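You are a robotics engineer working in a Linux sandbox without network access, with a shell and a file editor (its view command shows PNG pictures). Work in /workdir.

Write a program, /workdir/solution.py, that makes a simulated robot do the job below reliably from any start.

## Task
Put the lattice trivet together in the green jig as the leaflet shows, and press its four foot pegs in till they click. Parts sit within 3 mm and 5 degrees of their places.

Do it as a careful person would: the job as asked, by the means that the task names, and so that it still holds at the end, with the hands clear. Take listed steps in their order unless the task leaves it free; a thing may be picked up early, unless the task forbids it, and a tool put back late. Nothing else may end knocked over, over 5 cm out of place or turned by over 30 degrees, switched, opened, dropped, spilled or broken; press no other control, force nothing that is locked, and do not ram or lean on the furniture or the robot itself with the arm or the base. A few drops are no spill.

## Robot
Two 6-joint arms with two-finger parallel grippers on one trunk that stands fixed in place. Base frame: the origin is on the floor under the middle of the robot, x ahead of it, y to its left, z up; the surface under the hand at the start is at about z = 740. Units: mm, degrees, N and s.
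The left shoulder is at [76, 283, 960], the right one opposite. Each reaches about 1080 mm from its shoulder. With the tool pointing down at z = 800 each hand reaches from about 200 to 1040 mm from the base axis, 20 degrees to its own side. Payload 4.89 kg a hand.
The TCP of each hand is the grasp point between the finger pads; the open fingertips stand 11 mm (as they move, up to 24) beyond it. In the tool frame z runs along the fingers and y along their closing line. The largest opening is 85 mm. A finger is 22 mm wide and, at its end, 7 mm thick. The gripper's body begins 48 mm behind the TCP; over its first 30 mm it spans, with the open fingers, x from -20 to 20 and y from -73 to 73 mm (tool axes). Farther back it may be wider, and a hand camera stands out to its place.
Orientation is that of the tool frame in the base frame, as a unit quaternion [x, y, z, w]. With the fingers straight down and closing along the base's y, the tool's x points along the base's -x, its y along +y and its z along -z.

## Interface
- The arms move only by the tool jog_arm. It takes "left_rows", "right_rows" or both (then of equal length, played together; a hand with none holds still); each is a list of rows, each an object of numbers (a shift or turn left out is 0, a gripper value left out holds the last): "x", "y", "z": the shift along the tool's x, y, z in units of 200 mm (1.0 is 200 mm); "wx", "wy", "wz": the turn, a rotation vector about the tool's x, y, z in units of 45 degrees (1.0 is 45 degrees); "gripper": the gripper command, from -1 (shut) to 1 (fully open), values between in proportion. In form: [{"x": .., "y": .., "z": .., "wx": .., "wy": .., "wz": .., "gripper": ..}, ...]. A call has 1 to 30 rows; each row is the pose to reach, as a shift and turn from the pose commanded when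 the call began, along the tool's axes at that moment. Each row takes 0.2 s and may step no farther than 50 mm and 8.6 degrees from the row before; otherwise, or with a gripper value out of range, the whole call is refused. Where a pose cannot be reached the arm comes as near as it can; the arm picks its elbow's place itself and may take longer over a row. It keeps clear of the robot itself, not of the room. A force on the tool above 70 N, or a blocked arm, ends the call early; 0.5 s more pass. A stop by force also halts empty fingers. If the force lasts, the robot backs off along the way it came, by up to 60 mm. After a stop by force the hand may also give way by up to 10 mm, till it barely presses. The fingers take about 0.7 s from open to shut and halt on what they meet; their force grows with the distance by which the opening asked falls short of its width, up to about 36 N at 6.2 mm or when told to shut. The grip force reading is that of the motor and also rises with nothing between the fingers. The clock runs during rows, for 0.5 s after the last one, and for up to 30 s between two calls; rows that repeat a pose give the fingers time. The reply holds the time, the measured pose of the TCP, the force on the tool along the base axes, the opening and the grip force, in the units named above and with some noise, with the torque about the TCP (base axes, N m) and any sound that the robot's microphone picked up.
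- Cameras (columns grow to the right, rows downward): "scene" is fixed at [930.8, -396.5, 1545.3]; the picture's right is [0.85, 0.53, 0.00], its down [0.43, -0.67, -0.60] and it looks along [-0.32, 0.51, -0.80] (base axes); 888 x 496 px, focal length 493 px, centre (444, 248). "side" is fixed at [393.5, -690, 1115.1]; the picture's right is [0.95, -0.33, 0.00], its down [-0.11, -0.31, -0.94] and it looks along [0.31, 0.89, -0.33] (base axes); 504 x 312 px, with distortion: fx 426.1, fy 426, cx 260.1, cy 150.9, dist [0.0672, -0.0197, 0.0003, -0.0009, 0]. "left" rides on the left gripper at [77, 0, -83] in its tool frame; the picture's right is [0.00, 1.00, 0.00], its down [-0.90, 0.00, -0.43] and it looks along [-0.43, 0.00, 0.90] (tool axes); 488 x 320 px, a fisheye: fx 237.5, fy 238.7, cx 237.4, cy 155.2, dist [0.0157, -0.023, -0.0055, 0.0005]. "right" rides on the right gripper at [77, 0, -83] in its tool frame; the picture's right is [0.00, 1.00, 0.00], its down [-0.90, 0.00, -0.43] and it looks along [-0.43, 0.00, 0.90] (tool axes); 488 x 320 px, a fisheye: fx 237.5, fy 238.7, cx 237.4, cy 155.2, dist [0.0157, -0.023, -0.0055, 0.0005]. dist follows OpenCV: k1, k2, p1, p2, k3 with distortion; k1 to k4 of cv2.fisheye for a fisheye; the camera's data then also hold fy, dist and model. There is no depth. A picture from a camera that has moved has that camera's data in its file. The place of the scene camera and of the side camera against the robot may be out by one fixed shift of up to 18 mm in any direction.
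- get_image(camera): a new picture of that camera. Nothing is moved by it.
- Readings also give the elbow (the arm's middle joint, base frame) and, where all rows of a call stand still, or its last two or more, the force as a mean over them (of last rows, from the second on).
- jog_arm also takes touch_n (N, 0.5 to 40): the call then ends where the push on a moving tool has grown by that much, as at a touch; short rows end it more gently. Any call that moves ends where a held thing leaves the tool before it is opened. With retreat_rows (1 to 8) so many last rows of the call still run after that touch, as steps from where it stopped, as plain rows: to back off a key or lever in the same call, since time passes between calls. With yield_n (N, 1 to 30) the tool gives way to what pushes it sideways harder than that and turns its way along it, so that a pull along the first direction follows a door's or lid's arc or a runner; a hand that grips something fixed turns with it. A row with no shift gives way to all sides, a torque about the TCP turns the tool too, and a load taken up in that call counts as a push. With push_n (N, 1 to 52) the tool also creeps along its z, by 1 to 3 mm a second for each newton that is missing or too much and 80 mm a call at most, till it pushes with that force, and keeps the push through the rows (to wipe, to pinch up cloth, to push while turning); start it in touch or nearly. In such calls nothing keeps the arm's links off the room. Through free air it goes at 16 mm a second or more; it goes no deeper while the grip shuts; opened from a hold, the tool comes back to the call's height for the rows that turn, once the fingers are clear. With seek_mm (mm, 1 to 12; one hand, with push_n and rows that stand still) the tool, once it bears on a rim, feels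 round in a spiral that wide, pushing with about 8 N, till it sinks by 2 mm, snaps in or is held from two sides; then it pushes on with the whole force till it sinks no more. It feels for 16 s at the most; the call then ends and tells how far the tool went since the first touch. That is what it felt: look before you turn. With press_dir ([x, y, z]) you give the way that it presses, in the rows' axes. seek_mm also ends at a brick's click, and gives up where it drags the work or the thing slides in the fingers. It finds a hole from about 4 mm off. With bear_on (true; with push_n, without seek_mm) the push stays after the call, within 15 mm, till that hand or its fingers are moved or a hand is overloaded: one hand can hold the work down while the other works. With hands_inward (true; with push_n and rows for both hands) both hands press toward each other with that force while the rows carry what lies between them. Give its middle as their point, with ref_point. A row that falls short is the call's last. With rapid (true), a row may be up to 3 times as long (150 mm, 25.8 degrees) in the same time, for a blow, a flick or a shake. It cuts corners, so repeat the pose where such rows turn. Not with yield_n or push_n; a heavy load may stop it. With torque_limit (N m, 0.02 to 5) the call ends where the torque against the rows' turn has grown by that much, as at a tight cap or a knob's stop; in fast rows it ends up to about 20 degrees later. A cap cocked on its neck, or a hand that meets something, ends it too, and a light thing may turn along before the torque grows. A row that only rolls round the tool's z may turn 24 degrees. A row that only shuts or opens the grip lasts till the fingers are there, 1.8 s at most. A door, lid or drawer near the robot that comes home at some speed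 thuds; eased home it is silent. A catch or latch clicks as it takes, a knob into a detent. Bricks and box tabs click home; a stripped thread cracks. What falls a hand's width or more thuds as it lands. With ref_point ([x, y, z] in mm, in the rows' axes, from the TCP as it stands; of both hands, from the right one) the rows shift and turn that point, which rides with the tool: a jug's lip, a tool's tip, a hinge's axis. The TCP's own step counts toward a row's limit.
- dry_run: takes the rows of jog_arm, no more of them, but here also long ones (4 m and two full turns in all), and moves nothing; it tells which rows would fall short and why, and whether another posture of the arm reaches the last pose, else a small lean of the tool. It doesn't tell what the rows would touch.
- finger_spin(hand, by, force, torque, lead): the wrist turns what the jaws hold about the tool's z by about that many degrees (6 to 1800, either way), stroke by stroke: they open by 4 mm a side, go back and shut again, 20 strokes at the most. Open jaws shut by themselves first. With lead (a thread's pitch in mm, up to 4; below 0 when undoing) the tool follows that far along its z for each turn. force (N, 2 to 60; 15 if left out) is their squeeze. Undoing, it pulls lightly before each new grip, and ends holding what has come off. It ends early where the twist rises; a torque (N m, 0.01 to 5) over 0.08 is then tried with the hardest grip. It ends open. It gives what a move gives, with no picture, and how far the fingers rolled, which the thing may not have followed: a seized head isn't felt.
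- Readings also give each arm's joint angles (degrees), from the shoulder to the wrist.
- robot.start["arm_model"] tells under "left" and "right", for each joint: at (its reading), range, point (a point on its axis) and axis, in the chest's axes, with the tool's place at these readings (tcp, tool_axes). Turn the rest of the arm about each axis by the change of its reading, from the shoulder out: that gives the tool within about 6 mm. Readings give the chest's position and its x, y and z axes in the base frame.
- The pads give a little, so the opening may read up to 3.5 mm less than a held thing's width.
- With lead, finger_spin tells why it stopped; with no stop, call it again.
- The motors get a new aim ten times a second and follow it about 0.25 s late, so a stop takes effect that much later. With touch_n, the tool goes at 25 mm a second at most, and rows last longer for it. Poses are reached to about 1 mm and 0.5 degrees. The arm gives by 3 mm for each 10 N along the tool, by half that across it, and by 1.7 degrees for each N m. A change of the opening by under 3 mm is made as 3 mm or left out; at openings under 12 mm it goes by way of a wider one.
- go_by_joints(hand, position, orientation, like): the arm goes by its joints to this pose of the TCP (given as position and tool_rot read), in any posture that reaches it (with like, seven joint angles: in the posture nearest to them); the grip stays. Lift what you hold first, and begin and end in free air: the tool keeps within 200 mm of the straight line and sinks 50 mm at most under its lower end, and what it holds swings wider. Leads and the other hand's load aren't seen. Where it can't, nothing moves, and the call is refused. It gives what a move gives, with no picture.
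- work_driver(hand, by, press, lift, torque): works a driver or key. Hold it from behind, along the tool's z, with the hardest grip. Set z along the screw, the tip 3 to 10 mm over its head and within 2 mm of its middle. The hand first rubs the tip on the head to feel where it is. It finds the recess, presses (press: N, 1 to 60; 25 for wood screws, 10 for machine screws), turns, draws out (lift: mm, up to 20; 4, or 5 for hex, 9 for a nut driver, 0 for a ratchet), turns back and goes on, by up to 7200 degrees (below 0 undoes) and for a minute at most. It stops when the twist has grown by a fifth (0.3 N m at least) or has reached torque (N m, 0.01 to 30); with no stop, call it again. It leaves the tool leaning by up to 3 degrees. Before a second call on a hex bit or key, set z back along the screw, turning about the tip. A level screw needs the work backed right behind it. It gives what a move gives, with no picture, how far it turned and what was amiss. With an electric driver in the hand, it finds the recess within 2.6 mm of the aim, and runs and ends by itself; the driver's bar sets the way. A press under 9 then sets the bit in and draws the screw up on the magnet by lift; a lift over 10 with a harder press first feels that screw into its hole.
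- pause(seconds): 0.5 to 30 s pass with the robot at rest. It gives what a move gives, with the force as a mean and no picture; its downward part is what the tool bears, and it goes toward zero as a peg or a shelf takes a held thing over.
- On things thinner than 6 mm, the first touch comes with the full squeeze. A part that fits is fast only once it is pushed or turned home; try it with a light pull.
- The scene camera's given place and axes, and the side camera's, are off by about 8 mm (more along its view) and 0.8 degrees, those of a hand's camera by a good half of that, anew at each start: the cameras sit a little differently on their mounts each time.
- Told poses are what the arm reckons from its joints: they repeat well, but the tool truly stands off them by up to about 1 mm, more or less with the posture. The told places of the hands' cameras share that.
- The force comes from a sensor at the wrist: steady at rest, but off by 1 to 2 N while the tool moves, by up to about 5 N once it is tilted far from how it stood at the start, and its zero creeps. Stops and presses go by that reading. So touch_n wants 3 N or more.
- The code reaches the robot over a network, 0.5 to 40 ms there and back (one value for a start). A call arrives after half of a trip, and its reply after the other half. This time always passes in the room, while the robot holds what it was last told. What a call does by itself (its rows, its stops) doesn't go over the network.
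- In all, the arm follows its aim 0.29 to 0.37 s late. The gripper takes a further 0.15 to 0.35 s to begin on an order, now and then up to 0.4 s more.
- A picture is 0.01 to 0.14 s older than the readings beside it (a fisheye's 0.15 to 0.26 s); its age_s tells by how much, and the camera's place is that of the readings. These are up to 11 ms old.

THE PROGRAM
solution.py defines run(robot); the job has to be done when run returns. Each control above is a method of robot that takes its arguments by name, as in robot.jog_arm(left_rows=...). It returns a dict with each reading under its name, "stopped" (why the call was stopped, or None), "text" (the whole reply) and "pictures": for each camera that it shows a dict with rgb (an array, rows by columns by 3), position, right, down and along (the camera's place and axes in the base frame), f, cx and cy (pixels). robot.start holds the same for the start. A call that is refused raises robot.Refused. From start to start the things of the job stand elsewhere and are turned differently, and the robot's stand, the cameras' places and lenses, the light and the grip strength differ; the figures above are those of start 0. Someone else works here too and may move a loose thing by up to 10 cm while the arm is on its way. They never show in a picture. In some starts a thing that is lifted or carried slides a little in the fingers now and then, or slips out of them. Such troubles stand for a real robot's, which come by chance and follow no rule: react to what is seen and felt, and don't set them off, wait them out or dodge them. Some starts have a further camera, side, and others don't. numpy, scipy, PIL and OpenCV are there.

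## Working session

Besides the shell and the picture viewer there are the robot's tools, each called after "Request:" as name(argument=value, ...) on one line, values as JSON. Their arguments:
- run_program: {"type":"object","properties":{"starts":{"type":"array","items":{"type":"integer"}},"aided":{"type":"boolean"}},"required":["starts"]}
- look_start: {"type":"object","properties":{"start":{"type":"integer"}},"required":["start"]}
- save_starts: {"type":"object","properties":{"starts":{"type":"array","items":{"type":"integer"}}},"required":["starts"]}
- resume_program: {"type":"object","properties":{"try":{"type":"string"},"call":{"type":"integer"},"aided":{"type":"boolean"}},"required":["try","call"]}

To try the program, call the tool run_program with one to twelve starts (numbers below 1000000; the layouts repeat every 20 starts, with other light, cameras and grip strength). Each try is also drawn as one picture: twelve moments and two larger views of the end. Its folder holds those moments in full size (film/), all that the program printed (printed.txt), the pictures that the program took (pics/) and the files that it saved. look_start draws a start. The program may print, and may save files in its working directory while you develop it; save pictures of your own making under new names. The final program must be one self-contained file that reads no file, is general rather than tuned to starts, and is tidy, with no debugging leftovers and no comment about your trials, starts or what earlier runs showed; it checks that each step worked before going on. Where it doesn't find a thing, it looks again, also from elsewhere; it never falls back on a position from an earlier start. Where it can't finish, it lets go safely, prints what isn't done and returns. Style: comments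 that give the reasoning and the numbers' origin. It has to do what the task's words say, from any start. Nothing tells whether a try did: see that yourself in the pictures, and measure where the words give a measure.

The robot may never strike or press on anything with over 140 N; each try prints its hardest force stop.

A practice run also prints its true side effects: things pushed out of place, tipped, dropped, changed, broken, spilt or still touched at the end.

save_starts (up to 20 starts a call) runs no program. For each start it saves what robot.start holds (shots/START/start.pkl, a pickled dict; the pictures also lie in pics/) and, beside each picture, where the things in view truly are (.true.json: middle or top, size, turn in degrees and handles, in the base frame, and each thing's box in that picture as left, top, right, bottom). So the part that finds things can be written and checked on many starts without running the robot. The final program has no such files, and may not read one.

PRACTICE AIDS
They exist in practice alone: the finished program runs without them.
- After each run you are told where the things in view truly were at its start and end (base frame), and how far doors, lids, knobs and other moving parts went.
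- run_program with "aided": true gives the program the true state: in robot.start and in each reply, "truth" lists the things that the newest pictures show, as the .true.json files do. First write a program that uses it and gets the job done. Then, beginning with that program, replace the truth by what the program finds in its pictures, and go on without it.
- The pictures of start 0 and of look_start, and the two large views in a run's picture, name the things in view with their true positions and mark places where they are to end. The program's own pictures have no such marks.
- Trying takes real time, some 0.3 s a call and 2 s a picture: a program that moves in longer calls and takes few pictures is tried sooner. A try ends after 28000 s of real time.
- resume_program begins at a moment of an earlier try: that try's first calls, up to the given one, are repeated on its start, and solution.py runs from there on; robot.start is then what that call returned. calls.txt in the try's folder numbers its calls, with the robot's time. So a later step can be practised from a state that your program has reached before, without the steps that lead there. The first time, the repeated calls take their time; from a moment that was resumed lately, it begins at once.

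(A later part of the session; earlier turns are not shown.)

```bash
cd /workdir; cat src/e_job.py
```

```text
# ------------------------------------------------------------------- the job

class GiveUp(Exception):
    """The job can't be finished."""


# How far above its seat each kind of part first meets the rim of its place.
ENTRY = {'walnut': GROOVE_DEPTH, 'maple': HEIGHT, 'peg': STEM_LENGTH}
DRILLED = 0.06      # hole contrast: a plain slat shows none, a drilled one 0.12 and more


class Job:
    def __init__(self, robot):
        self.robot = robot
        self.arms = [Arm(robot, 'left'), Arm(robot, 'right')]
        self.arm = None                 # the one at work; the other is parked
        self.jig = None
        self.parts, self.racks = [], []

    def run(self):
        self.find_jig()
        for arm in sorted(self.arms, key=lambda arm: arm is not self.arm):
            self.calibrate(arm)
            self.take_stock()
        for step in STEPS:
            self.install(*step)
        for arm in self.arms:
            self.park(arm)

    # ---- the model

    def scene(self):
        return [self.jig, Part('board', self.jig.pose)] + self.racks + self.parts if self.jig else []

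    def seated(self, stuff=None):
        return [part for part in self.parts if part.place and stuff in (None, part.stuff)]

    def loose(self, stuff):
        return [part for part in self.parts if not part.place and part.stuff == stuff]

    def missing(self, stuff):
        return 4 - sum(part.stuff == stuff for part in self.parts)

    def board(self):
        return self.arm.level - JIG_HEIGHT

    def planner(self, part):
        return Planner(self.jig, self.scene(), part)

    def move_jig(self, pose):
        self.jig.pose = pose
        for part in self.seated():
            part.pose = pose @ part.place

    def look(self):
        """A picture from the working hand, its colours balanced on the bare board."""
        arm, view = self.arm, self.arm.look()
        if self.jig:
            side = np.arange(120, BOARD_Y[1], 10)
            board = grid(range(-100, 190, 10), np.r_[-side, side], [-JIG_HEIGHT])
            uv = view.project(self.jig.pose(board))[None]
            free = usable(view, draw(view, [])[2]).astype(np.float32)
            colours = sample(view.rgb, uv)[sample(free, uv, outside=0) > 0.9]
            if len(colours) > 150:
                arm.gain = COLOURS['board'][0] / np.maximum(np.median(colours, axis=0), 10)
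        view.rgb = view.rgb * arm.gain.astype(np.float32)
        return view

    # ---- moving the empty hand

    def travel(self, goal, gap):
        """Go to a pose over the top of everything on the board."""
        arm = self.arm
        safe = (self.jig.pose.p[2] if self.jig else TABLE + 50) + 80
        over = [pose.raised(max(safe - pose.p[2], 0)) for pose in (arm.aim, goal)]
        if arm.aim.p[2] < safe - 1 and abs(gap - arm.gap) > 3:
            arm.go(over[0], settle=0)       # the fingers change only in free air
        arm.go(*over, goal, gap=gap, settle=2)

    def park(self, arm):
        """Draw an arm back to its own side, where the other can't meet it."""
        spot = Pose((450, 400 * arm.sign, TABLE + 240), attitude())
        if np.linalg.norm(arm.aim.p - spot.p) > 10:
            arm.go(arm.aim.raised(max(TABLE + 150 - arm.aim.p[2], 0)), spot)

    def use(self, arm):
        if arm is not self.arm:
            for other in self.arms:
                if other is not arm:
                    self.park(other)
            self.arm = arm

    def nearest_first(self, *points):
        """The arms, by their distance from these points. A change of arms counts as 60 mm."""
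        def distance(arm):
            far = np.linalg.norm(np.array(points)[:, :2] - arm.pivots[0, :2], axis=1).max()
            return far + 60 * (arm is not self.arm)
        return sorted(self.arms, key=distance)

    def view_of(self, point, height, yaw=0, lean=0):
        """Look at a point from the working hand, leaning more if it is far. None if out of reach."""
        floor = self.jig and Floor(self.jig, self.scene())
        for more in (0, 15, 30):
            R = attitude(yaw * (1 - more / 45), lean + more)
            eye, along = self.arm.camera.p, self.arm.camera.R[:, 2]
            goal = Pose(point - R @ (eye + along * (height - eye[2]) / along[2]), R)
            clear = not floor or floor.allows(goal) and floor.clearance(goal(hand_points(85))) > 20
            if clear and self.arm.reaches(goal):
                self.travel(goal, gap=85)
                return self.look()
        return None

    def views_of(self, point, height):
        """Three views of a point from different sides, for its height to show."""
        self.use(self.nearest_first(point)[0])
        views = [self.view_of(point, height, *angles) for angles in ((-110, 10), (0, 10), (110, 10))]
        return [view for view in views if view]

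    def sweep(self, first):
        """Views from high over all of the table that the arms reach, those near `first` first."""
        points = grid((450, 620, 790), (-450, -225, 0, 225, 450), [TABLE + 20])
        for point in sorted(points, key=lambda point: np.linalg.norm(point - first)):
            self.use(self.nearest_first(point)[0])
            view = self.view_of(point, 210)
            if view:
                yield point, view

    # ---- finding the jig

    def find_jig(self):
        level = TABLE + BOARD_HEIGHT + JIG_HEIGHT
        middle = np.array([650, 0, level])                  # of the arms' reach
        first = [(middle, [View(picture) for picture in self.robot.start['pictures'].values()])]
        later = ((point, [view]) for point, view in self.sweep(middle))
        for point, views in itertools.chain(first, later):
            for _, pose in spots(views, [], 'jig', [level], point[:2], (450, 650))[:2]:
                self.use(self.nearest_first(pose.p)[0])
                view = self.view_of(pose.p, 150)
                for _, pose in spots([view], [], 'jig', [level], pose.p[:2], (220, 220))[:1] if view else ():
                    jig = Part('jig', pose)
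                    if fit([view], [], jig, (10, 10, 10, 1, 1, 3), (8, 4, 2)) > 0.45:
                        self.jig = jig
                        jig.pose = jig.pose.levelled(jig.pose.p[2])
                        return
        raise GiveUp('the green jig was not found')

    def calibrate(self, arm):
        """Find how the camera sits on the hand, from five views of the empty jig.

        Its told pose is off by some 5 mm and 0.5 degrees. Turned and leaned views
        agree on the jig's place only with that error taken out.
        """
        self.use(arm)
        jig, sights = self.jig, []
        for height, yaw, lean in ((110, 0, 0), (70, 80, 0), (70, -80, 0), (70, 0, 22), (80, 0, -15)):
            view = self.view_of(jig.pose.p, height, yaw, lean)
            if view:
                seen = Part('jig', jig.pose)
                if fit([view], [], seen, (20, 20, 20, 5, 5, 5), (12, 5, 2)) > 0.45:
                    sights.append((view.pose, view.pose.inv() @ seen.pose))
        if len(sights) < 3:
            raise GiveUp(f'the {arm.side} camera does not show the jig clearly')
        corners = grid(both(70), both(70), [0])

        def misses(x):
            true = Pose(x[6:9], turn(z=x[9]))(corners)
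            apart = [(told.nudged(x[:6]) @ seen)(corners) - true for told, seen in sights]
            return np.r_[np.ravel(apart), x[:3] / 30, x[3:6] / 5]       # the error is small

        x = least_squares(misses, np.r_[np.zeros(6), jig.pose.p, jig.pose.yaw()], loss='soft_l1', f_scale=0.3).x
        arm.camera, arm.level = arm.camera.nudged(x[:6]), x[8]
        jig.pose = Pose(x[6:9], turn(z=x[9]))
        print('calib', arm.side, x, len(sights), 'rms %.2f' % np.sqrt(np.mean(misses(x) ** 2)), 'keys', [k for k in view.keys if 'left' not in k])  #DBG

    def check_jig(self, views):
        """Fit the jig, with what is seated in it. It shifts in its battens, and the board is loose."""
        level = self.jig.pose.levelled(self.arm.level)
        for sigma, reaches in (((3, 3, 1, 0.3, 0.3, 1), (4, 2)), ((20, 20, 1, 0.3, 0.3, 5), (16, 8, 4, 2))):
            self.move_jig(level)
            support = fit(views, self.scene(), self.jig, sigma, reaches, riders=self.seated())
            print('      jig', (level.inv() @ self.jig.pose).vector(), '%.2f' % support)  #DBG
            if support > 0.45:
                return
        self.move_jig(level)
        raise Trouble('the jig is not where it was')

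    # ---- finding the parts

    def identify(self, views, stuff, top, jumbled):
        """Add the part whose top is seen about there to the model. A jumbled one may lie any way."""
        part, floor = Part(stuff, top), Floor(self.jig, self.scene())
        if stuff == 'peg':
            guesses, sigma = [(1, top.raised(-HEAD_HEIGHT / 2))], (5, 5, 5, 15, 15, 0)
            if jumbled:
                guesses += [(1, top.raised(-3).turned(x=180))] + [
                    (1, top.raised(-3).turned(z=heading).turned(x=tilt))
                    for tilt in (90, 50, 120) for heading in range(0, 360, 30)]
        else:
            # A slat seldom turns right over, so that needs the better fit.
            guesses, sigma = [(1 - abs(roll) / 1500, top.raised(-HEIGHT / 2).turned(x=roll))
                              for roll in range(-180, 180, 45 if jumbled else 90)], (8, 6, 6, 15, 5, 4)
            if jumbled:
                guesses += [(weight, floor.bear(part, pose)) for weight, pose in guesses]
        support = fit_best(views, self.scene(), part, guesses, sigma, (10, 5, 2) if jumbled else (6, 3, 2))
        print('    identify', stuff, '%.2f' % support, self.say(part, views), 'roll %.0f' % roll_of(part.pose), stuff != 'peg' and hole_contrast(views, self.scene(), part))  #DBG
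        if support < 0.4 or agreement(views, self.scene(), part)[0] <= 0:
            return
        if stuff != 'peg':
            contrast = hole_contrast(views, self.scene(), part)
            # Where the holes can't be seen, it is of the kind that the kit's two and two lack.
            part.drilled = (contrast > DRILLED if contrast is not None else
                            sum(other.drilled for other in self.parts if other.stuff == stuff) < 2)
        self.parts.append(part)
        self.square_up(part, floor)

    def square_up(self, part, floor):
        """What stands nearly upright in the rack, or lies nearly flat, does so exactly."""
        pose, ground = part.pose, floor(part.pose.p) + self.board() - floor.board
        height, tilt = pose.p[2] - ground, tilt_of(pose)
        if ground > self.board() + 1:
            return
        if part.stuff != 'peg':
            if tilt < 15 and abs(pose.R[2, 0]) < 0.02 and abs(height - HEIGHT / 2) < 3:
                part.pose = pose.levelled(ground + HEIGHT / 2)
        elif tilt < 20 and abs(height - RACKED) < 4:
            part.pose = pose.levelled(ground + RACKED)
            self.racks.append(Part('rack', Pose((*pose.p[:2], ground + RACK_HEIGHT), self.jig.pose.R)))
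        elif abs(tilt - 90) < 12 and abs(height - HEAD) < 3:
            heading = np.degrees(np.arctan2(pose.R[1, 2], pose.R[0, 2]))
            part.pose = Pose((*pose.p[:2], ground + HEAD), turn(z=heading) @ turn(y=90))

    def take_stock(self):
        """Find the parts on the working arm's half of the board."""
        side = self.arm.sign
        views = [self.view_of(self.jig.pose((x, side * y, 0)), 150) for x, y in ((-10, 245), (120, 260), (160, 80))]
        views = [view for view in views if view]
        middle = self.jig.pose((np.mean(BOARD_X), side * BOARD_Y[1] / 2, 0))[:2]
        for stuff, height in (('walnut', HEIGHT), ('maple', HEIGHT), ('peg', RACKED + HEAD_HEIGHT / 2)):
            for score, top in spots(views, self.scene(), stuff, [self.board() + height], middle, (260, 260)):
                x, y, _ = self.jig.pose.inv()(top.p)
                if score > 0.4 and BOARD_X[0] < x < BOARD_X[1] and side * y > 0 and self.missing(stuff):
                    self.identify(views, stuff, top, jumbled=False)

    def search(self, stuff, near):
        """Find a part that the model lacks: round `near` first, then all over the table."""
        levels = self.board() + np.arange(-7, 56, 6.2)
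        lacking, floor = self.missing(stuff), Floor(self.jig, self.scene())

        def candidates(views, point, half):
            found = spots(views, self.scene(), stuff, levels, point[:2], (half, half), floor) if views else []
            print('    spots', [('%.2f' % s, np.round(self.jig.pose.inv()(p.p))) for s, p in found[:4]])  #DBG
            return [top for score, top in found[:3] if score > 0.3]

        later = (top.p for point, view in self.sweep(near) for top in candidates([view], point, 250))
        for point in itertools.chain([np.r_[near[:2], self.arm.level]], later):
            views = self.views_of(point, 130)
            for top in candidates(views, point, 200):
                if stuff == 'peg' or np.linalg.norm(top.p[:2] - point[:2]) > 50:
                    closer = self.views_of(top.p, 70 if stuff == 'peg' else 130)
                    for top in candidates(closer, top.p, 40)[:1]:
                        self.identify(closer, stuff, top, jumbled=True)
                else:
                    self.identify(views, stuff, top, jumbled=True)
                if self.missing(stuff) < lacking:
                    return self.parts[-1]
        raise GiveUp(f'a {stuff} part was not found')

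    def choose(self, stuff, drilled, place):
        """The nearest loose part of the right kind."""
        goal = self.jig.pose(place.p)
        while True:
            fitting = [part for part in self.loose(stuff) if part.drilled == drilled]
            if fitting:
                return min(fitting, key=lambda part: np.linalg.norm(part.pose.p - goal))
            if not self.missing(stuff):
                raise GiveUp(f'there is no {name_of(stuff, drilled)} left')
            self.search(stuff, goal)

    # ---- handling a part

    def pick(self, part, place):
        """Look at the part from just short of the grasp, and take it."""
        for _ in range(3):
            plan = self.planner(part).grasp(self.nearest_first(part.pose.p, self.jig.pose(place.p)), place)
            if plan is None:
                raise Trouble(f'the {part.name} lies where no hand can take it')
            arm, grasp, opening = plan
            self.use(arm)
            self.travel((part.pose @ grasp).nudged((0, 0, -35, 0, 0, 0)), gap=opening)
            # One view says little of height and tilt, so only the place and heading are fitted.
            views, before = [self.look()], part.pose
            support = fit(views, self.scene(), part, (6, 6, 0, 0, 0, 3), (10, 4, 2), axes=np.eye(3))
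            print('    pick', arm.side, angles_of((part.pose @ grasp).R), grasp.p, opening, 'moved', (before.inv() @ part.pose).vector(), '%.2f' % support, self.say(part, views))  #DBG
            if support < 0.4:
                part.pose = before
                raise Trouble(f'the {part.name} is not where it was')
            if np.linalg.norm(part.pose.p - before.p) < 6:
                break
        tool = part.pose @ grasp
        arm.go(tool.nudged((0, 0, -24, 0, 0, 0)), step=8)
        if arm.feel(tool, 8, step=4):
            raise Trouble(f'the fingers met something beside the {part.name}')
        arm.grip(0)
        if arm.gap < 12:
            raise Trouble(f'the fingers missed the {part.name}')
        arm.load, arm.held = part, in_jaws(part, arm.pose.inv() @ part.pose)
        up = arm.pose.R[2]
        arm.plumb = turn(y=np.degrees(np.arctan2(up[0], up[2])))
        print('    grip %.1f' % arm.gap, arm.held.p, 'force', arm.reply[arm.side + '_gripper_force'])  #DBG
        if tilt_of(part.pose) > 2:          # the jaws may have turned it another way than reckoned
            arm.go(arm.aim.raised(25), step=8, settle=2)
            self.check_load(self.look())

    def carry(self, goal):
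        """Lift the load straight up, then take it along a low route at 75 mm/s."""
        arm = self.arm
        path = self.planner(arm.load).route(arm, goal)
        if path is None:
            raise Trouble(f'there is no way to carry the {arm.load.name}')
        rows = path[:1]
        for pose, following in zip(path, path[1:]):
            step = (rows[-1].inv() @ following).vector()
            if np.linalg.norm(step[:3]) > 15 or np.linalg.norm(step[3:]) > 6:
                rows.append(pose)
        print('    route', [np.round(self.jig.pose.inv()(p(arm.held.p))) for p in path[::15]])  #DBG
        arm.go(*rows, path[-1], goal, step=15, settle=2)

    def check_load(self, view):
        """Measure how the part sits in the fingers: it may have slid along them or swung."""
        arm, part = self.arm, self.arm.load
        scene, peg = self.scene(), part.stuff == 'peg'
        grasped = part.pose = arm.pose @ arm.held
        axes = arm.pose.R @ arm.plumb       # y across the jaws, z upright when the part was taken
        support = fit([view], scene, part, (3, 1, 2, 0.5, 4, 0.5), (4, 2) if peg else (8, 4, 2), axes=axes)
        sunk, swung = (part.pose.p - grasped.p) @ axes[:, 2], turn_of(part.pose.R @ grasped.R.T) @ axes[:, 1]
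        print('      free', (part.pose.p - grasped.p) @ axes, '%.1f %.2f' % (swung, support), 'gap', arm.gap)  #DBG
        if support < 0.45:
            shifts = grid((0, -6, 6), [0], (0, -5), [0] if peg else (0, -25, 25), (0, -8, 8, -20, 20), [0])
            guesses = [(1 - np.abs(v) @ np.full(6, 0.004), Pose(grasped.p + axes @ v[:3], turn(*axes @ v[3:]) @ grasped.R))
                       for v in shifts]
            support = fit_best([view], scene, part, guesses, (4, 1, 3, 10 * (not peg), 6, 1), (8, 4, 2), axes=axes)
        elif abs(sunk) < 1.5 and abs(swung) < (5 if peg else 1.5):
            # The grasp tells depth and swing better than one picture does.
            part.pose = grasped
            support = fit([view], scene, part, (3, 1, 0.3 * peg, 0.3, 0, 0.5), (4, 2) if peg else (8, 4, 2), axes=axes)
        print('      load', (part.pose.p - grasped.p) @ axes, turn_of(part.pose.R @ grasped.R.T) @ axes, '%.2f' % support, self.say(part, [view]))  #DBG
        if support < 0.3:
            part.pose = grasped
            raise Trouble(f'the {part.name} does not sit in the fingers as it should')
        arm.held = arm.pose.inv() @ part.pose

    def sight(self, place):
        """Where the held part has to go, by a picture that shows both it and its place."""
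        part, view = self.arm.load, self.look()
        self.check_jig([view])
        self.check_load(view)
        if part.stuff == 'walnut':
            return place
        # What is seated has 0.5 mm of play, so go by the parts that this one has to fit.
        mates = self.seated('walnut') if part.stuff == 'maple' else [
            min(self.seated('maple'), key=lambda mate: np.linalg.norm(mate.place.p - place.p))]
        shifts = []
        for mate in mates:
            fit([view], self.scene(), mate, (0.5, 0.5, 0.1, 0.1, 0.1, 0.2), (3, 2))
            shifts.append((self.jig.pose.inv() @ mate.pose @ mate.place.inv())(place.p) - place.p)
        print('      mates', *[s[:2] for s in shifts])  #DBG
        return Pose(place.p + (np.max(shifts, axis=0) + np.min(shifts, axis=0)) / 2 * (1, 1, 0), place.R)

    def seat(self, place):
        """Lower the held part into its place. Where it stops on a rim, feel round, then look again."""
        arm, part = self.arm, self.arm.load
        entry, planner = ENTRY[part.stuff], self.planner(part)

        def aim():
            target = self.sight(place)
            planner.jig = self.jig.pose
            tool = planner.way_in(arm, arm.held, target)
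            if tool is None:
                raise Trouble(f'the {part.name} has slid too far in the fingers')
            return tool

        tool = aim()
        for attempt in range(5):
            arm.go(tool.raised(entry + 4), step=5, settle=2)
            tool = aim()
            # The hand itself may land first, and a peg stops on its catch, or on the lower slat.
            deep = max(-planner.hand_clearance(tool, WIDTH), 6 * (part.stuff == 'peg')) + 1.5
            arm.go(tool.raised(entry + 2), step=3)
            arm.feel(tool.raised(-3), 6)
            t1 = arm.pose.p[2] - tool.p[2]  #DBG
            arm.bear(6)
            left = arm.pose.p[2] - tool.p[2]
            print('    touch', attempt, '%.1f %.1f' % (t1, left), 'of %.1f' % deep, (arm.pose.p - tool.p)[:2], arm.heard)  #DBG
            for _ in range(2):
                if left > deep:
                    arm.bear(5, wiggle=2.5)
                    left = arm.pose.p[2] - tool.p[2]
                    print('    wiggle %.1f' % left, (arm.pose.p - tool.p)[:2], arm.heard)  #DBG
            if left < deep:
                return
            arm.go(arm.aim.raised(entry + 4 - left), step=5, settle=0)
        raise Trouble(f'the {part.name} does not go in')

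    def release(self, opening=RELEASED):
        """Ease off, open, and draw back along the fingers."""
        arm = self.arm
        arm.go(Pose((*arm.aim.p[:2], arm.pose.p[2] + 0.5), arm.aim.R), touching=True)
        if arm.load:
            arm.load.pose, arm.load = arm.pose @ arm.held, None
        arm.grip(opening)
        arm.go(arm.aim.nudged((0, 0, -30, 0, 0, 0)), step=10)

    def put_down(self):
        """Lay the held part on the board, to take it anew."""
        arm, part = self.arm, self.arm.load
        part.pose = arm.pose @ arm.held
        tool = self.planner(part).rest(arm, arm.held)
        if tool is None:
            tool = arm.aim                  # lower it where it is
        else:
            self.carry(tool.raised(CLEARANCE))
        print('    put down', angles_of(tool.R), np.round(self.jig.pose.inv()(tool(arm.held.p))))  #DBG
        arm.feel(tool.raised(-60), 4, step=2.5)
        self.release(width_of(part, arm.held) + 18)

    def press(self, point, heading, force, wiggle=0):
        """Press on a point with the shut fingertips. Gives how far above it they stop."""
        arm = self.arm
        yaw = min(heading + np.array([-180, 0, 180]), key=lambda yaw: abs(yaw - angles_of(arm.aim.R)[0] / 2))
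        for lean in (0, 10, 20):
            tips = hand_points(0) @ attitude(yaw, lean).T
            tool = Pose(point - tips[tips[:, 2] < tips[:, 2].min() + 1].mean(0), attitude(yaw, lean))
            if arm.reaches(tool):
                break
        high = max(arm.aim.p[2] - tool.p[2], 20)
        arm.go(arm.aim.raised(tool.p[2] + high - arm.aim.p[2]), tool.raised(high), tool.raised(ENTRY['peg']), gap=0, step=25, settle=1)
        arm.feel(tool.raised(-4), 6, step=4)
        arm.bear(force, wiggle)
        left = arm.pose.p[2] - tool.p[2]
        print('    press %.1f' % left, arm.gap, arm.reply[arm.side + '_contact_force'], arm.reply['stopped'])  #DBG
        arm.go(tool.raised(20), step=10, settle=0)
        return left

    def finish(self, part, place):
        """Press a part home and check that it is."""
        pose = self.jig.pose @ place
        if part.stuff == 'peg':
            # A peg clicks at 15 to 20 N. The fingers give by 2 mm under that.
            for force, wiggle in ((28, 0), (20, 2), (40, 0)):
                proud = self.press(pose((0, 0, HEAD_HEIGHT / 2)), 0, force, wiggle) + 2
                if self.arm.clicked:
                    break
            self.arm.go(self.arm.aim, gap=RELEASED + 20, settle=2)
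            views, part.pose = [self.look()], pose
            self.check_jig(views)
            pose = self.jig.pose @ place
            support = fit_best(views, self.scene(), part, [(1, pose.raised(dz)) for dz in (0, 4, 8)], (0.5, 0.5, 2, 1, 1, 0), (4, 2))
            print('    peg after', part.pose.p - pose.p, '%.2f' % support, self.say(part, views))  #DBG
            if not self.arm.clicked:
                proud = max(proud, part.pose.p[2] - pose.p[2])
        else:
            proud = max((self.press(pose((x, 0, HEIGHT / 2)), pose.yaw(), 8) for x in both(80)), key=abs)
        if abs(proud) > 2.3:
            raise Trouble(f'the {part.name} is {proud:.0f} mm off its seat')
        part.place, part.pose = place, pose

    def is_started(self, part, place):
        """Whether a part lies so well on its place that a press may bring it home."""
        off = (self.jig.pose @ place).inv() @ part.pose
        if part.stuff == 'peg':
            return np.hypot(*off((0, 0, -STEM_LENGTH))[:2]) < 4 and tilt_of(off) < 15 and off.p[2] < 14
        return np.hypot(*off.p[:2]) < 2.5 and abs(wrap(off.yaw(), 180)) < 1.5 and tilt_of(off) < 8 and off.p[2] < 4

    def bring(self, part, place):
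        """Take a loose part and put it into its place."""
        self.pick(part, place)
        self.arm.clicked = False
        tool = self.planner(part).way_in(self.arm, self.arm.held, place)
        if tool is None:
            raise Trouble(f'the {part.name} has to be laid down and taken anew')
        self.carry(tool.raised(ENTRY[part.stuff] + CLEARANCE))
        self.seat(place)
        self.release()

    def install(self, stuff, drilled, place):
        part, started = self.choose(stuff, drilled, place), False
        print('==', part.name, place.p[:2], 'time', self.arm.reply['time'])  #DBG
        for _ in range(10):
            try:
                if not started:
                    self.bring(part, place)
                self.finish(part, place)
                return
            except Trouble as trouble:
                print(f'{trouble}; trying again')
                self.free_hand()
                self.parts.remove(part)
                part = self.search(stuff, part.pose.p)
                if part.drilled != drilled:
                    part = self.choose(stuff, drilled, place)
                started = not started and self.is_started(part, place)
        raise GiveUp(f'the {part.name} did not go in')

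    def free_hand(self):
        arm = self.arm
        try:
            if arm.load:
                self.put_down()
        except Trouble as trouble:
            print(trouble)
        if arm.load or arm.gap > 10 and arm.gap < RELEASED - 3:
            self.release()
        arm.go(arm.aim.nudged((0, 0, -30, 0, 0, 0)), step=10, settle=0)


def run(robot):
    Job(robot).run()
```

```bash
cd /workdir; cat dev/dbg.py dev/build.sh dev/log.sh dev/off.py dev/ed.py
```

```text
import pickle, builtins
np.set_printoptions(precision=1, suppress=True, linewidth=200)
def pack(v):
    p = dict(v.picture); p['rgb'] = cv2.imencode('.png', np.asarray(p['rgb'], np.uint8))[1]
    return dict(pic=p, pose=(v.pose.p, v.pose.R), hand=(v.hand[0].pose.p, v.hand[0].pose.R), gap=v.gap, truth=v.truth, gain=v.rgb.mean((0, 1)) / np.asarray(v.picture['rgb']).mean((0, 1)))
def say(self, part, views):
    c = [t for v in views for t in (v.truth or []) if part.stuff in t['name']]
    me = part.pose.p - (part.pose.R[:, 2] * 8 if part.stuff == 'peg' else 0)
    out = '@%s tilt %.0f' % (np.round(self.jig.pose.inv()(me)), tilt_of(part.pose))
    if c:
        t = min(c, key=lambda t: np.linalg.norm(t['centre'] - me))
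        out += ' err %s tt %s' % (me - t['centre'], t.get('tilt'))
    return out
Job.say = say
LOG = open('log.txt', 'w'); VIEWS = []
def print(*a):
    builtins.print(*a, file=LOG, flush=True)
    if not str(a[0]).startswith((' ', '==', 'calib')): builtins.print(*a)
_look = Job.look
def look(self):
    v = _look(self); a = self.arm
    VIEWS.append(dict(view=pack(v), side=a.side, level=getattr(a, 'level', None), load=self.parts.index(a.load) if a.load else None, held=a.load and (a.held.p, a.held.R),
                      scene=[(p.stuff, p.drilled, p.pose.p, p.pose.R, p.place and (p.place.p, p.place.R)) for p in self.scene()]))
    print('        [view %d]' % (len(VIEWS) - 1))
    return v
Job.look = look
_run = run
def run(robot):
    try: _run(robot)
    except GiveUp as e: print('gave up', e)
    finally: pickle.dump(VIEWS, open('views.pkl', 'wb'))
#!/bin/bash
# build.sh            -> final solution.py
# build.sh FILE...    -> with #DBG lines and the given harness files appended
cd /workdir
if [ $# -eq 0 ]; then cat src/[a-z]_*.py | grep -v '#DBG$' > solution.py; else cat src/[a-z]_*.py "$@" > solution.py; fi
cat src/[a-z]_*.py > dev/sol.py
python3 -m py_compile solution.py && wc -l solution.py
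#!/bin/bash
# log.sh RUN_START from-pattern
sed -n "/$2/,\$p" /workdir/runs/$1*/log.txt | cut -c1-${W:-190} | awk '/\[view/{v=$2; next} {print v, $0}' | sed 's/array//g; s/  */ /g; s/\[ /[/g'
import sys,pickle,time,glob; sys.path.insert(0,'/workdir/dev')
from sol import *
import sol
from mont import mont
np.set_printoptions(precision=2,suppress=True,linewidth=200)
def unpack(d):
    p=dict(d['pic']); p['rgb']=cv2.imdecode(p['rgb'],1); v=View(p); v.pose=Pose(*d['pose']); v.hand=[Hand(Pose(*d['hand']),d['gap'])]
    v.rgb=v.rgb*d['gain'].astype('f4'); v.truth=d['truth']; return v
def nearest(views,word,p):
    c=[t for v in views for t in v.truth if word in t['name']]
    return min(c,key=lambda t:np.linalg.norm(np.array(t['centre'])-p)) if c else None
def u8(a): return np.clip(a,0,255).astype('u1')
def load(run):
    return pickle.load(open(glob.glob('/workdir/runs/%s*/views.pkl'%run)[0],'rb'))
def scene_of(r):
    S=[]
    for stuff,dr,p,R,pl in r['scene']:
        q=Part(stuff,Pose(p,R),dr); q.place=pl and Pose(*pl); S.append(q)
    return S
def overlay(v,S,g=1.):
    d,dep,own=draw(v,S); e=cv2.Canny(u8(d),30,60)>0
    im=u8(255*(v.rgb.clip(0)/255)**g); im[e]=im[e]*.5+np.array([0,127,127]); return im
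def sub(f, *pairs):
    f='/workdir/src/'+f; s=open(f).read()
    for a,b in zip(pairs[::2],pairs[1::2]):
        if isinstance(a,tuple):
            assert s.count(a[0])==1,(f,a,s.count(a[0])); i=s.index(a[0]); j=s.index(a[1],i) if a[1] else len(s); s=s[:i]+b+s[j:]
        else:
            assert s.count(a)==1,(f,a,s.count(a)); s=s.replace(a,b)
    open(f,'w').write(s)
```

```bash
cd /workdir; dev/log.sh 011_start41 '== foot peg'; echo ------; dev/log.sh 011_start49 '== foot peg'
```

```text
 == foot peg [69. -69.] time 548.3
54] pick right [0.7 0. -0. ] [0. 0. 19.] 34 moved [0.3 -0. -0. -0. -0. 0.7] 0.84 @[155. -75. 1.] tilt 0 err [0.7 -0. -0.6] tt 0
54] grip 15.9 [0.1 -0. 19.6] force 37.8
54] route [([154., -75., 33.]), ([133., -74., 33.]), ([112., -72., 42.]), ([90., -71., 48.]), ([69., -69., 48.])]
55] jig [-0.2 -0.2 0.4 -0.2 0.2 0.1] 0.79
55] free [0.5 0. 0.1] -1.0 0.44 gap 15.9
55] load [4.9 -0. -6.6] [-0. 14.9 0. ] 0.62 @[72. -69. 34.] tilt 15 err [3.9 -0.3 -7. ] tt 1
55] mates [0.2 -0.2]
56] jig [0.1 0.1 0.1 -0.2 0.1 -0.1] 0.80
56] free [0.3 -0.1 -0.9] -1.2 0.75 gap 15.9
56] load [-0.4 0. -0. ] [0. -0. -0.] 0.65 @[69. -70. 35.] tilt 0 err [4.9 0.3 -5.9] tt 15
56] mates [0.1 -0.2]
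56] touch 0 9.1 6.0 of 7.5 [0.2 0.2] 
56] press 8.8 0.0 [-1.7, 6.0, 22.5] None
56] press 7.2 0.0 [-5.3, 6.9, 19.8] None
56] press 5.6 0.0 [-7.6, 8.4, 27.7] None
57] jig [0.2 -1.1 0.5 -0.2 0.3 0.2] 0.75
57] peg after [0.3 0. 6.9] 0.21 @[69. -69. 21.] tilt 0 err [24.8 -26. 6. ] tt 180
57] the foot peg is 8 mm off its seat; trying again
60] spots [('0.32', ([108., 13., 36.])), ('0.29', ([-77., -63., 41.])), ('0.27', ([108., 33., 24.])), ('0.27', ([103., -59., 5.]))]
63] spots [('0.22', ([104., 11., 5.])), ('0.20', ([104., -9., 5.])), ('0.20', ([104., 31., 5.])), ('0.11', ([104., -27., 5.]))]
64] spots [('0.27', ([89., -57., 42.])), ('0.27', ([90., 53., 42.])), ('0.27', ([56., 85., 42.])), ('0.27', ([55., -93., 41.]))]
65] spots [('0.30', ([130., -25., 30.])), ('0.30', ([130., 23., 30.])), ('0.29', ([138., 71., 24.])), ('0.29', ([168., -25., -1.]))]
66] spots [('0.38', ([44., -40., 11.])), ('0.30', ([146., -34., 24.])), ('0.30', ([39., -58., 35.])), ('0.26', ([135., -52., 42.]))]
69] spots [('0.30', ([-103., -34., 41.])), ('0.28', ([102., -60., 5.])), ('0.27', ([-104., 61., 4.])), ('0.27', ([106., 60., 5.]))]
72] spots [('0.23', ([-108., -23., 4.])), ('0.23', ([-108., -45., 4.])), ('0.13', ([-108., -5., 4.])), ('0.11', ([-108., -63., 3.]))]
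75] spots [('0.28', ([34., 94., 11.])), ('0.24', ([2., 96., 11.])), ('0.21', ([50., 102., 5.])), ('0.21', ([44., -44., 17.]))]
76] spots [('0.30', ([48., -42., 11.])), ('0.27', ([27., -62., 35.])), ('0.25', ([-119., -100., 40.])), ('0.23', ([-112., -81., 10.]))]
77] spots [('0.24', ([-119., -91., 41.])), ('0.23', ([-103., -95., 22.])), ('0.22', ([-85., -101., 3.])), ('0.21', ([-149., -158., -3.]))]
78] spots [('0.29', ([142., 84., 30.])), ('0.28', ([146., -14., 24.])), ('0.28', ([142., 38., 30.])), ('0.27', ([40., -26., 35.]))]
79] spots [('0.26', ([-118., 92., 41.])), ('0.24', ([-86., 124., 41.])), ('0.24', ([-114., -26., 41.])), ('0.24', ([30., -28., 35.]))]
80] spots [('0.20', ([-147., -387., -10.])), ('0.20', ([-163., -375., 14.])), ('0.20', ([-180., -363., 39.])), ('0.20', ([-149., -123., -3.]))]
81] spots [('0.22', ([-120., 126., 41.])), ('0.21', ([-104., 122., 23.])), ('0.21', ([-82., 116., -2.])), ('0.21', ([-167., 313., 42.]))]
82] spots [('0.21', ([164., -591., 34.])), ('0.21', ([180., -603., 9.])), ('0.20', ([196., -615., -15.])), ('0.20', ([187., -351., 4.]))]
83] spots [('0.43', ([-258., -696., -24.])), ('0.38', ([-252., -678., -6.])), ('0.36', ([-248., -658., -6.])), ('0.29', ([-240., -638., 26.]))]
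85] spots [('0.67', ([-254., -678., -18.])), ('0.66', ([-256., -742., -18.])), ('0.64', ([-254., -718., -18.])), ('0.58', ([-254., -700., -12.]))]
87] spots [('0.75', ([-252., -672., -12.])), ('0.73', ([-250., -690., -12.])), ('0.73', ([-252., -710., -12.])), ('0.19', ([-246., -654., 7.]))]
87] identify peg 0.28 @[-258. -672. -15.] tilt 49 err [-300.5 -629.9 -25.5] tt 180 roll 49 False
89] spots [('0.75', ([-254., -748., -12.])), ('0.62', ([-252., -728., -12.])), ('0.50', ([-252., -710., -12.])), ('0.13', ([-279., -746., 19.]))]
89] identify peg 0.36 @[-263. -749. -10.] tilt 116 err [-305.7 -707.1 -20.8] tt 180 roll 116 False
91] spots [('0.73', ([-254., -748., -12.])), ('0.70', ([-254., -724., -12.])), ('0.60', ([-252., -706., -12.])), ('0.59', ([-252., -688., -12.]))]
91] identify peg 0.32 @[-263. -748. -14.] tilt 98 err [-305.8 -706.5 -24.2] tt 180 roll 98 False
93] spots [('0.60', ([-254., -684., -18.])), ('0.54', ([-256., -724., -18.])), ('0.53', ([-252., -666., -18.])), ('0.53', ([-258., -742., -18.]))]
95] spots [('0.71', ([-252., -716., -12.])), ('0.70', ([-250., -684., -12.])), ('0.60', ([-250., -666., -12.])), ('0.13', ([-274., -706., 19.]))]
95] identify peg 0.28 @[-252. -716. -22.] tilt 58 err [-295. -673.9 -32.7] tt 180 roll 58 False
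97] spots [('0.66', ([-252., -748., -12.])), ('0.61', ([-252., -730., -12.])), ('0.43', ([-252., -712., -12.])), ('0.37', ([-252., -694., -18.]))]
97] identify peg 0.31 @[-263. -749. -14.] tilt 99 err [-305.6 -707.4 -24.1] tt 180 roll 99 False
99] spots [('0.65', ([-250., -684., -12.])), ('0.53', ([-250., -666., -12.])), ('0.52', ([-252., -702., -6.])), ('0.23', ([-244., -648., 13.]))]
99] identify peg 0.31 @[-250. -678. -23.] tilt 60 err [-293. -635.6 -34. ] tt 180 roll 60 False
101] spots [('0.61', ([-252., -668., -18.])), ('0.59', ([-254., -686., -12.])), ('0.57', ([-254., -716., -12.])), ('0.53', ([-256., -734., -12.]))]
103] spots [('0.73', ([-250., -686., -12.])), ('0.63', ([-250., -668., -12.])), ('0.55', ([-252., -704., -12.])), ('0.23', ([-244., -650., 13.]))]
103] identify peg 0.23 @[-249. -688. -13.] tilt 96 err [-291.9 -645.8 -24. ] tt 180 roll 96 False
105] spots [('0.74', ([-252., -682., -12.])), ('0.74', ([-252., -716., -12.])), ('0.59', ([-250., -664., -12.])), ('0.18', ([-274., -708., 19.]))]
105] identify peg 0.29 @[-249. -684. -12.] tilt 96 err [-291.8 -641.9 -22.8] tt 180 roll 96 False
107] spots [('0.71', ([-254., -748., -12.])), ('0.70', ([-252., -728., -12.])), ('0.69', ([-252., -686., -12.])), ('0.62', ([-252., -710., -12.]))]
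107] identify peg 0.30 @[-254. -750. -7.] tilt 167 err [-296.5 -708.3 -18. ] tt 180 roll 176 False
108] spots [('0.66', ([-252., -672., -24.])), ('0.63', ([-258., -654., 1.])), ('0.55', ([-268., -634., 32.])), ('0.55', ([-266., -694., 19.]))]
110] spots [('0.56', ([-254., -700., -12.])), ('0.55', ([-252., -668., -18.])), ('0.51', ([-258., -736., -18.])), ('0.44', ([-256., -718., -18.]))]
112] spots [('0.75', ([-252., -682., -12.])), ('0.73', ([-254., -732., -12.])), ('0.72', ([-252., -714., -12.])), ('0.42', ([-250., -664., -18.]))]
112] identify peg 0.27 @[-252. -688. -24.] tilt 69 err [-294.5 -645.8 -34.7] tt 180 roll 69 False
114] spots [('0.73', ([-250., -682., -12.])), ('0.66', ([-252., -700., -12.])), ('0.54', ([-250., -664., -12.])), ('0.18', ([-242., -646., 19.]))]
114] identify peg 0.30 @[-249. -684. -12.] tilt 99 err [-292.1 -642.1 -23.2] tt 180 roll 99 False
116] spots [('0.72', ([-254., -748., -12.])), ('0.58', ([-252., -730., -12.])), ('0.44', ([-252., -712., -18.])), ('0.13', ([-279., -744., 19.]))]
116] identify peg 0.27 @[-254. -752. -21.] tilt 25 err [-296.3 -709.9 -31.3] tt 180 roll 25 False
118] spots [('0.59', ([-254., -684., -12.])), ('0.57', ([-254., -722., -18.])), ('0.56', ([-256., -740., -18.])), ('0.55', ([-254., -702., -12.]))]
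120] spots [('0.71', ([-250., -684., -12.])), ('0.71', ([-252., -716., -12.])), ('0.62', ([-250., -666., -12.])), ('0.14', ([-274., -706., 19.]))]
120] identify peg 0.25 @[-249. -685. -12.] tilt 96 err [-291.8 -643.2 -23.2] tt 180 roll 96 False
122] spots [('0.73', ([-252., -744., -12.])), ('0.68', ([-252., -726., -12.])), ('0.50', ([-252., -690., -12.])), ('0.46', ([-252., -708., -12.]))]
122] identify peg 0.25 @[-254. -744. -12.] tilt 105 err [-296.4 -701.6 -22.7] tt 180 roll 105 False
124] spots [('0.71', ([-254., -748., -12.])), ('0.59', ([-252., -730., -12.])), ('0.50', ([-252., -712., -12.]))]
124] identify peg 0.35 @[-263. -749. -11.] tilt 114 err [-306. -707. -21.1] tt 180 roll 114 False
126] spots [('0.60', ([-256., -736., -18.])), ('0.54', ([-256., -716., -12.])), ('0.53', ([-254., -682., -18.])), ('0.39', ([-256., -754., -18.]))]
128] spots [('0.74', ([-254., -748., -12.])), ('0.62', ([-252., -730., -12.])), ('0.54', ([-252., -712., -12.])), ('0.12', ([-273., -746., 13.]))]
128] identify peg 0.29 @[-255. -749. -23.] tilt 10 err [-297.2 -706.8 -33.1] tt 180 roll 9 False
130] spots [('0.74', ([-254., -738., -12.])), ('0.65', ([-252., -720., -12.])), ('0.55', ([-252., -686., -12.])), ('0.37', ([-254., -756., -12.]))]
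130] identify peg 0.32 @[-261. -735. -16.] tilt 45 err [-303.5 -693.4 -26.8] tt 180 roll 44 False
132] spots [('0.70', ([-252., -716., -12.])), ('0.68', ([-250., -684., -12.])), ('0.59', ([-250., -666., -12.])), ('0.10', ([-276., -706., 19.]))]
132] identify peg 0.27 @[-251. -722. -10.] tilt 139 err [-294.1 -679.8 -20.4] tt 180 roll 139 False
133] spots [('0.21', ([191., 547., 20.])), ('0.20', ([210., 557., -5.])), ('0.20', ([173., 537., 44.])), ('0.20', ([191., 307., 19.]))]
134] spots [('0.21', ([3., 537., 43.])), ('0.21', ([48., 563., -18.])), ('0.20', ([21., 547., 19.])), ('0.20', ([3., 319., 43.]))]
135] spots [('0.21', ([-149., 548., 18.])), ('0.20', ([-130., 558., -7.])), ('0.20', ([-165., 538., 42.])), ('0.20', ([-153., 312., 23.]))]
135] gave up a peg part was not found
------
 == foot peg [69. -69.] time 529.9
47] pick right [-0.6 -0. 0. ] [0. 0. 19.] 34 moved [2.1 1. -0. 0. 0. -0.6] 0.73 @[155. -75. 1.] tilt 0 err [1.3 -0.1 0.3] tt 0
47] grip 15.8 [0.1 -0. 19.1] force 23.0
47] route [([155., -75., 33.]), ([133., -74., 33.]), ([112., -72., 42.]), ([90., -71., 48.]), ([69., -69., 48.])]
48] jig [-0.2 -0.3 0.2 -0.2 0.1 0.1] 0.79
48] free [0.3 0.1 0. ] -0.8 0.41 gap 15.8
48] load [-3.3 -0.3 -4.5] [-0. -1.1 0. ] 0.61 @[66. -69. 35.] tilt 1 err [-1.6 -0.5 -4.4] tt 1
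48] mates [0.2 -0. ]
49] jig [-0. -0.2 0.2 -0.2 0.1 0. ] 0.77
49] free [0.3 -0.2 -0.1] -0.8 0.45 gap 15.8
49] load [0.5 -0.4 -0. ] [-0. -0. 0.] 0.45 @[70. -69. 34.] tilt 0 err [-1.6 -1.2 -4.4] tt 1
49] mates [0.2 -0.1]
49] touch 0 10.8 10.7 of 7.5 [0.1 0.3] 
49] wiggle 10.4 [0.5 0.4] 
49] wiggle 10.1 [0.8 0.6] 
50] jig [-0. -0.6 0.9 -0.2 0.1 0. ] 0.75
50] free [0.3 -0.3 0. ] -0.2 0.25 gap 15.8
50] load [0.2 -1. -3.3] [-0. 4.3 0.1] 0.74 @[69. -70. 30.] tilt 4 err [-2.8 -1.7 -8.2] tt 3
50] mates [0.1 -0.3]
50] touch 1 6.0 5.9 of 7.5 [0.4 0.1] 
50] press -14.1 0.0 [-4.1, -3.3, 16.5] None
50] press -14.1 0.0 [-3.1, -1.3, 19.3] None
50] press -14.0 0.0 [-4.0, -3.1, 16.8] None
51] jig [0.2 0.1 0.9 -0.2 0.2 -0.1] 0.75
51] peg after [0.4 0.1 6.7] 0.33 @[69. -69. 21.] tilt 0 err [67.8 -26. 10.2] tt 49
51] the foot peg is 7 mm off its seat; trying again
54] spots [('0.57', ([3., -41., 16.])), ('0.28', ([-87., -36., 22.])), ('0.27', ([166., 73., -1.])), ('0.27', ([102., 59., 4.]))]
57] spots [('0.54', ([5., -41., 16.]))]
57] identify peg 0.41 @[3. -43. 9.] tilt 40 err [1.2 -0.2 -1.2] tt 49 roll 39 False
57] the foot peg lies where no hand can take it; trying again
60] spots [('0.49', ([6., -39., 16.])), ('0.31', ([-112., -40., 34.])), ('0.29', ([98., 63., 23.])), ('0.28', ([102., -57., 4.]))]
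63] spots [('0.62', ([4., -41., 16.]))]
63] identify peg 0.36 @[2. -43. 11.] tilt 49 err [0.1 -0.7 0.6] tt 49 roll 49 False
66] spots []
67] spots [('0.75', ([8., -39., 10.])), ('0.67', ([-8., -47., 34.])), ('0.29', ([116., -35., 41.])), ('0.29', ([138., -29., 23.]))]
70] spots [('0.49', ([6., -39., 16.])), ('0.29', ([98., 63., 29.])), ('0.27', ([102., 13., 4.])), ('0.27', ([102., -7., 4.]))]
73] spots [('0.62', ([6., -41., 16.]))]
73] identify peg 0.40 @[3. -43. 10.] tilt 42 err [1.1 -0.6 -0.5] tt 49 roll 41 False
76] spots [('0.56', ([6., -39., 16.])), ('0.26', ([98., -7., 10.])), ('0.26', ([102., -59., 4.])), ('0.25', ([98., -37., 10.]))]
79] spots [('0.62', ([4., -41., 16.]))]
79] identify peg 0.39 @[3. -43. 8.] tilt 35 err [1.7 -0.3 -1.9] tt 49 roll 35 False
80] spots [('0.62', ([10., -44., 10.])), ('0.53', ([-8., -30., 34.])), ('0.31', ([168., 74., -2.])), ('0.30', ([144., 76., 17.]))]
83] spots [('0.46', ([6., -40., 16.])), ('0.28', ([94., 54., 41.])), ('0.27', ([102., -58., 4.])), ('0.26', ([102., -8., 4.]))]
86] spots [('0.56', ([6., -40., 16.]))]
86] identify peg 0.41 @[3. -43. 8.] tilt 39 err [1.4 -0.2 -1.8] tt 49 roll 39 False
86] the foot peg lies where no hand can take it; trying again
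89] spots [('0.46', ([4., -39., 16.])), ('0.31', ([-110., -41., 34.])), ('0.29', ([99., 61., 23.])), ('0.28', ([100., -57., 4.]))]
92] spots [('0.61', ([4., -39., 16.]))]
92] identify peg 0.43 @[4. -34. 10.] tilt 40 err [1.8 8.5 -0.3] tt 49 roll 40 False
92] the foot peg lies where no hand can take it; trying again
95] spots [('0.50', ([6., -39., 16.])), ('0.31', ([-112., -40., 34.])), ('0.29', ([98., 63., 23.])), ('0.27', ([102., 13., 4.]))]
98] spots [('0.59', ([6., -41., 16.]))]
98] identify peg 0.44 @[3. -43. 9.] tilt 42 err [1.1 -0.5 -1.1] tt 49 roll 41 False
98] the foot peg lies where no hand can take it; trying again
101] spots [('0.43', ([6., -39., 16.])), ('0.30', ([-110., -41., 34.])), ('0.29', ([99., 63., 23.])), ('0.27', ([102., -57., 4.]))]
104] spots [('0.59', ([4., -39., 16.]))]
104] identify peg 0.39 @[3. -43. 9.] tilt 44 err [0.9 -0.2 -0.7] tt 49 roll 43 False
105] spots [('0.74', ([10., -39., 10.])), ('0.65', ([-8., -47., 34.])), ('0.29', ([144., -27., 16.])), ('0.28', ([120., -35., 35.]))]
108] spots [('0.51', ([6., -39., 16.])), ('0.30', ([100., 65., 23.])), ('0.27', ([102., -57., 4.])), ('0.26', ([-62., 104., 4.]))]
111] spots [('0.59', ([6., -41., 16.]))]
111] identify peg 0.44 @[5. -33. 10.] tilt 46 err [3.4 9.5 -0.3] tt 49 roll 46 False
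111] the foot peg lies where no hand can take it; trying again
114] spots [('0.48', ([5., -39., 16.])), ('0.31', ([-111., -41., 34.])), ('0.29', ([98., 61., 23.])), ('0.27', ([101., -57., 4.]))]
117] spots [('0.63', ([5., -39., 16.]))]
117] identify peg 0.43 @[2. -43. 10.] tilt 45 err [0.8 -0.2 -0.6] tt 49 roll 44 False
117] the foot peg lies where no hand can take it; trying again
120] spots [('0.46', ([6., -39., 16.])), ('0.31', ([-110., -40., 34.])), ('0.29', ([99., 63., 23.])), ('0.28', ([102., -59., 4.]))]
123] spots [('0.60', ([4., -41., 16.]))]
123] identify peg 0.40 @[3. -43. 9.] tilt 36 err [1.5 -0.1 -1.4] tt 49 roll 35 False
126] spots []
127] spots [('0.70', ([8., -39., 10.])), ('0.60', ([-8., -47., 34.])), ('0.29', ([124., -33., 35.])), ('0.29', ([140., -29., 23.]))]
130] spots [('0.53', ([6., -39., 16.])), ('0.29', ([98., 63., 29.])), ('0.27', ([102., -59., 4.])), ('0.27', ([-62., 104., 4.]))]
133] spots [('0.65', ([6., -41., 16.]))]
133] identify peg 0.40 @[3. -43. 9.] tilt 44 err [1.1 -0.2 -0.9] tt 49 roll 43 False
136] spots [('0.54', ([6., -39., 16.])), ('0.27', ([98., -57., 10.])), ('0.25', ([102., -7., 4.])), ('0.25', ([102., 41., 4.]))]
139] spots [('0.59', ([6., -41., 16.]))]
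139] identify peg 0.41 @[2. -43. 10.] tilt 48 err [0.6 -0.6 -0.2] tt 49 roll 47 False
139] the foot peg lies where no hand can take it; trying again
142] spots [('0.40', ([6., -39., 16.])), ('0.31', ([-112., -41., 34.])), ('0.29', ([99., 63., 23.])), ('0.28', ([102., -57., 4.]))]
145] spots [('0.62', ([4., -39., 16.]))]
145] identify peg 0.37 @[2. -43. 10.] tilt 50 err [0.5 -0.5 0.3] tt 49 roll 50 False
148] spots []
149] spots [('0.61', ([8., -39., 10.])), ('0.52', ([-8., -47., 34.])), ('0.29', ([124., -33., 35.])), ('0.29', ([140., -29., 23.]))]
152] spots [('0.50', ([6., -39., 16.])), ('0.29', ([98., 63., 29.])), ('0.27', ([102., -59., 4.])), ('0.26', ([102., -37., 4.]))]
155] spots [('0.60', ([4., -41., 16.]))]
155] identify peg 0.40 @[3. -43. 8.] tilt 37 err [1.4 -0.6 -1.7] tt 49 roll 37 False
155] the foot peg lies where no hand can take it; trying again
158] spots [('0.46', ([6., -39., 16.])), ('0.31', ([-110., -41., 34.])), ('0.29', ([98., 62., 23.])), ('0.28', ([102., -58., 4.]))]
161] spots [('0.58', ([4., -39., 16.]))]
161] identify peg 0.47 @[4. -34. 8.] tilt 33 err [2.8 8.2 -1.9] tt 49 roll 33 False
161] the foot peg lies where no hand can take it; trying again
164] spots [('0.53', ([4., -38., 16.])), ('0.31', ([-110., -40., 34.])), ('0.30', ([99., 63., 23.])), ('0.27', ([102., -57., 4.]))]
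167] spots [('0.65', ([4., -40., 16.]))]
167] identify peg 0.39 @[-2. -39. 17.] tilt 111 err [-3.3 3.7 6.9] tt 49 roll 111 False
170] spots []
171] spots [('0.62', ([10., -39., 10.])), ('0.52', ([-8., -45., 34.])), ('0.29', ([136., -29., 23.])), ('0.28', ([114., -35., 41.]))]
174] spots [('0.50', ([6., -39., 16.])), ('0.29', ([98., 63., 29.])), ('0.27', ([102., -59., 4.])), ('0.27', ([102., -35., 4.]))]
177] spots [('0.61', ([6., -41., 16.]))]
177] identify peg 0.42 @[3. -43. 10.] tilt 46 err [0.9 -0.6 -0.5] tt 49 roll 45 False
177] gave up the foot peg did not go in
```

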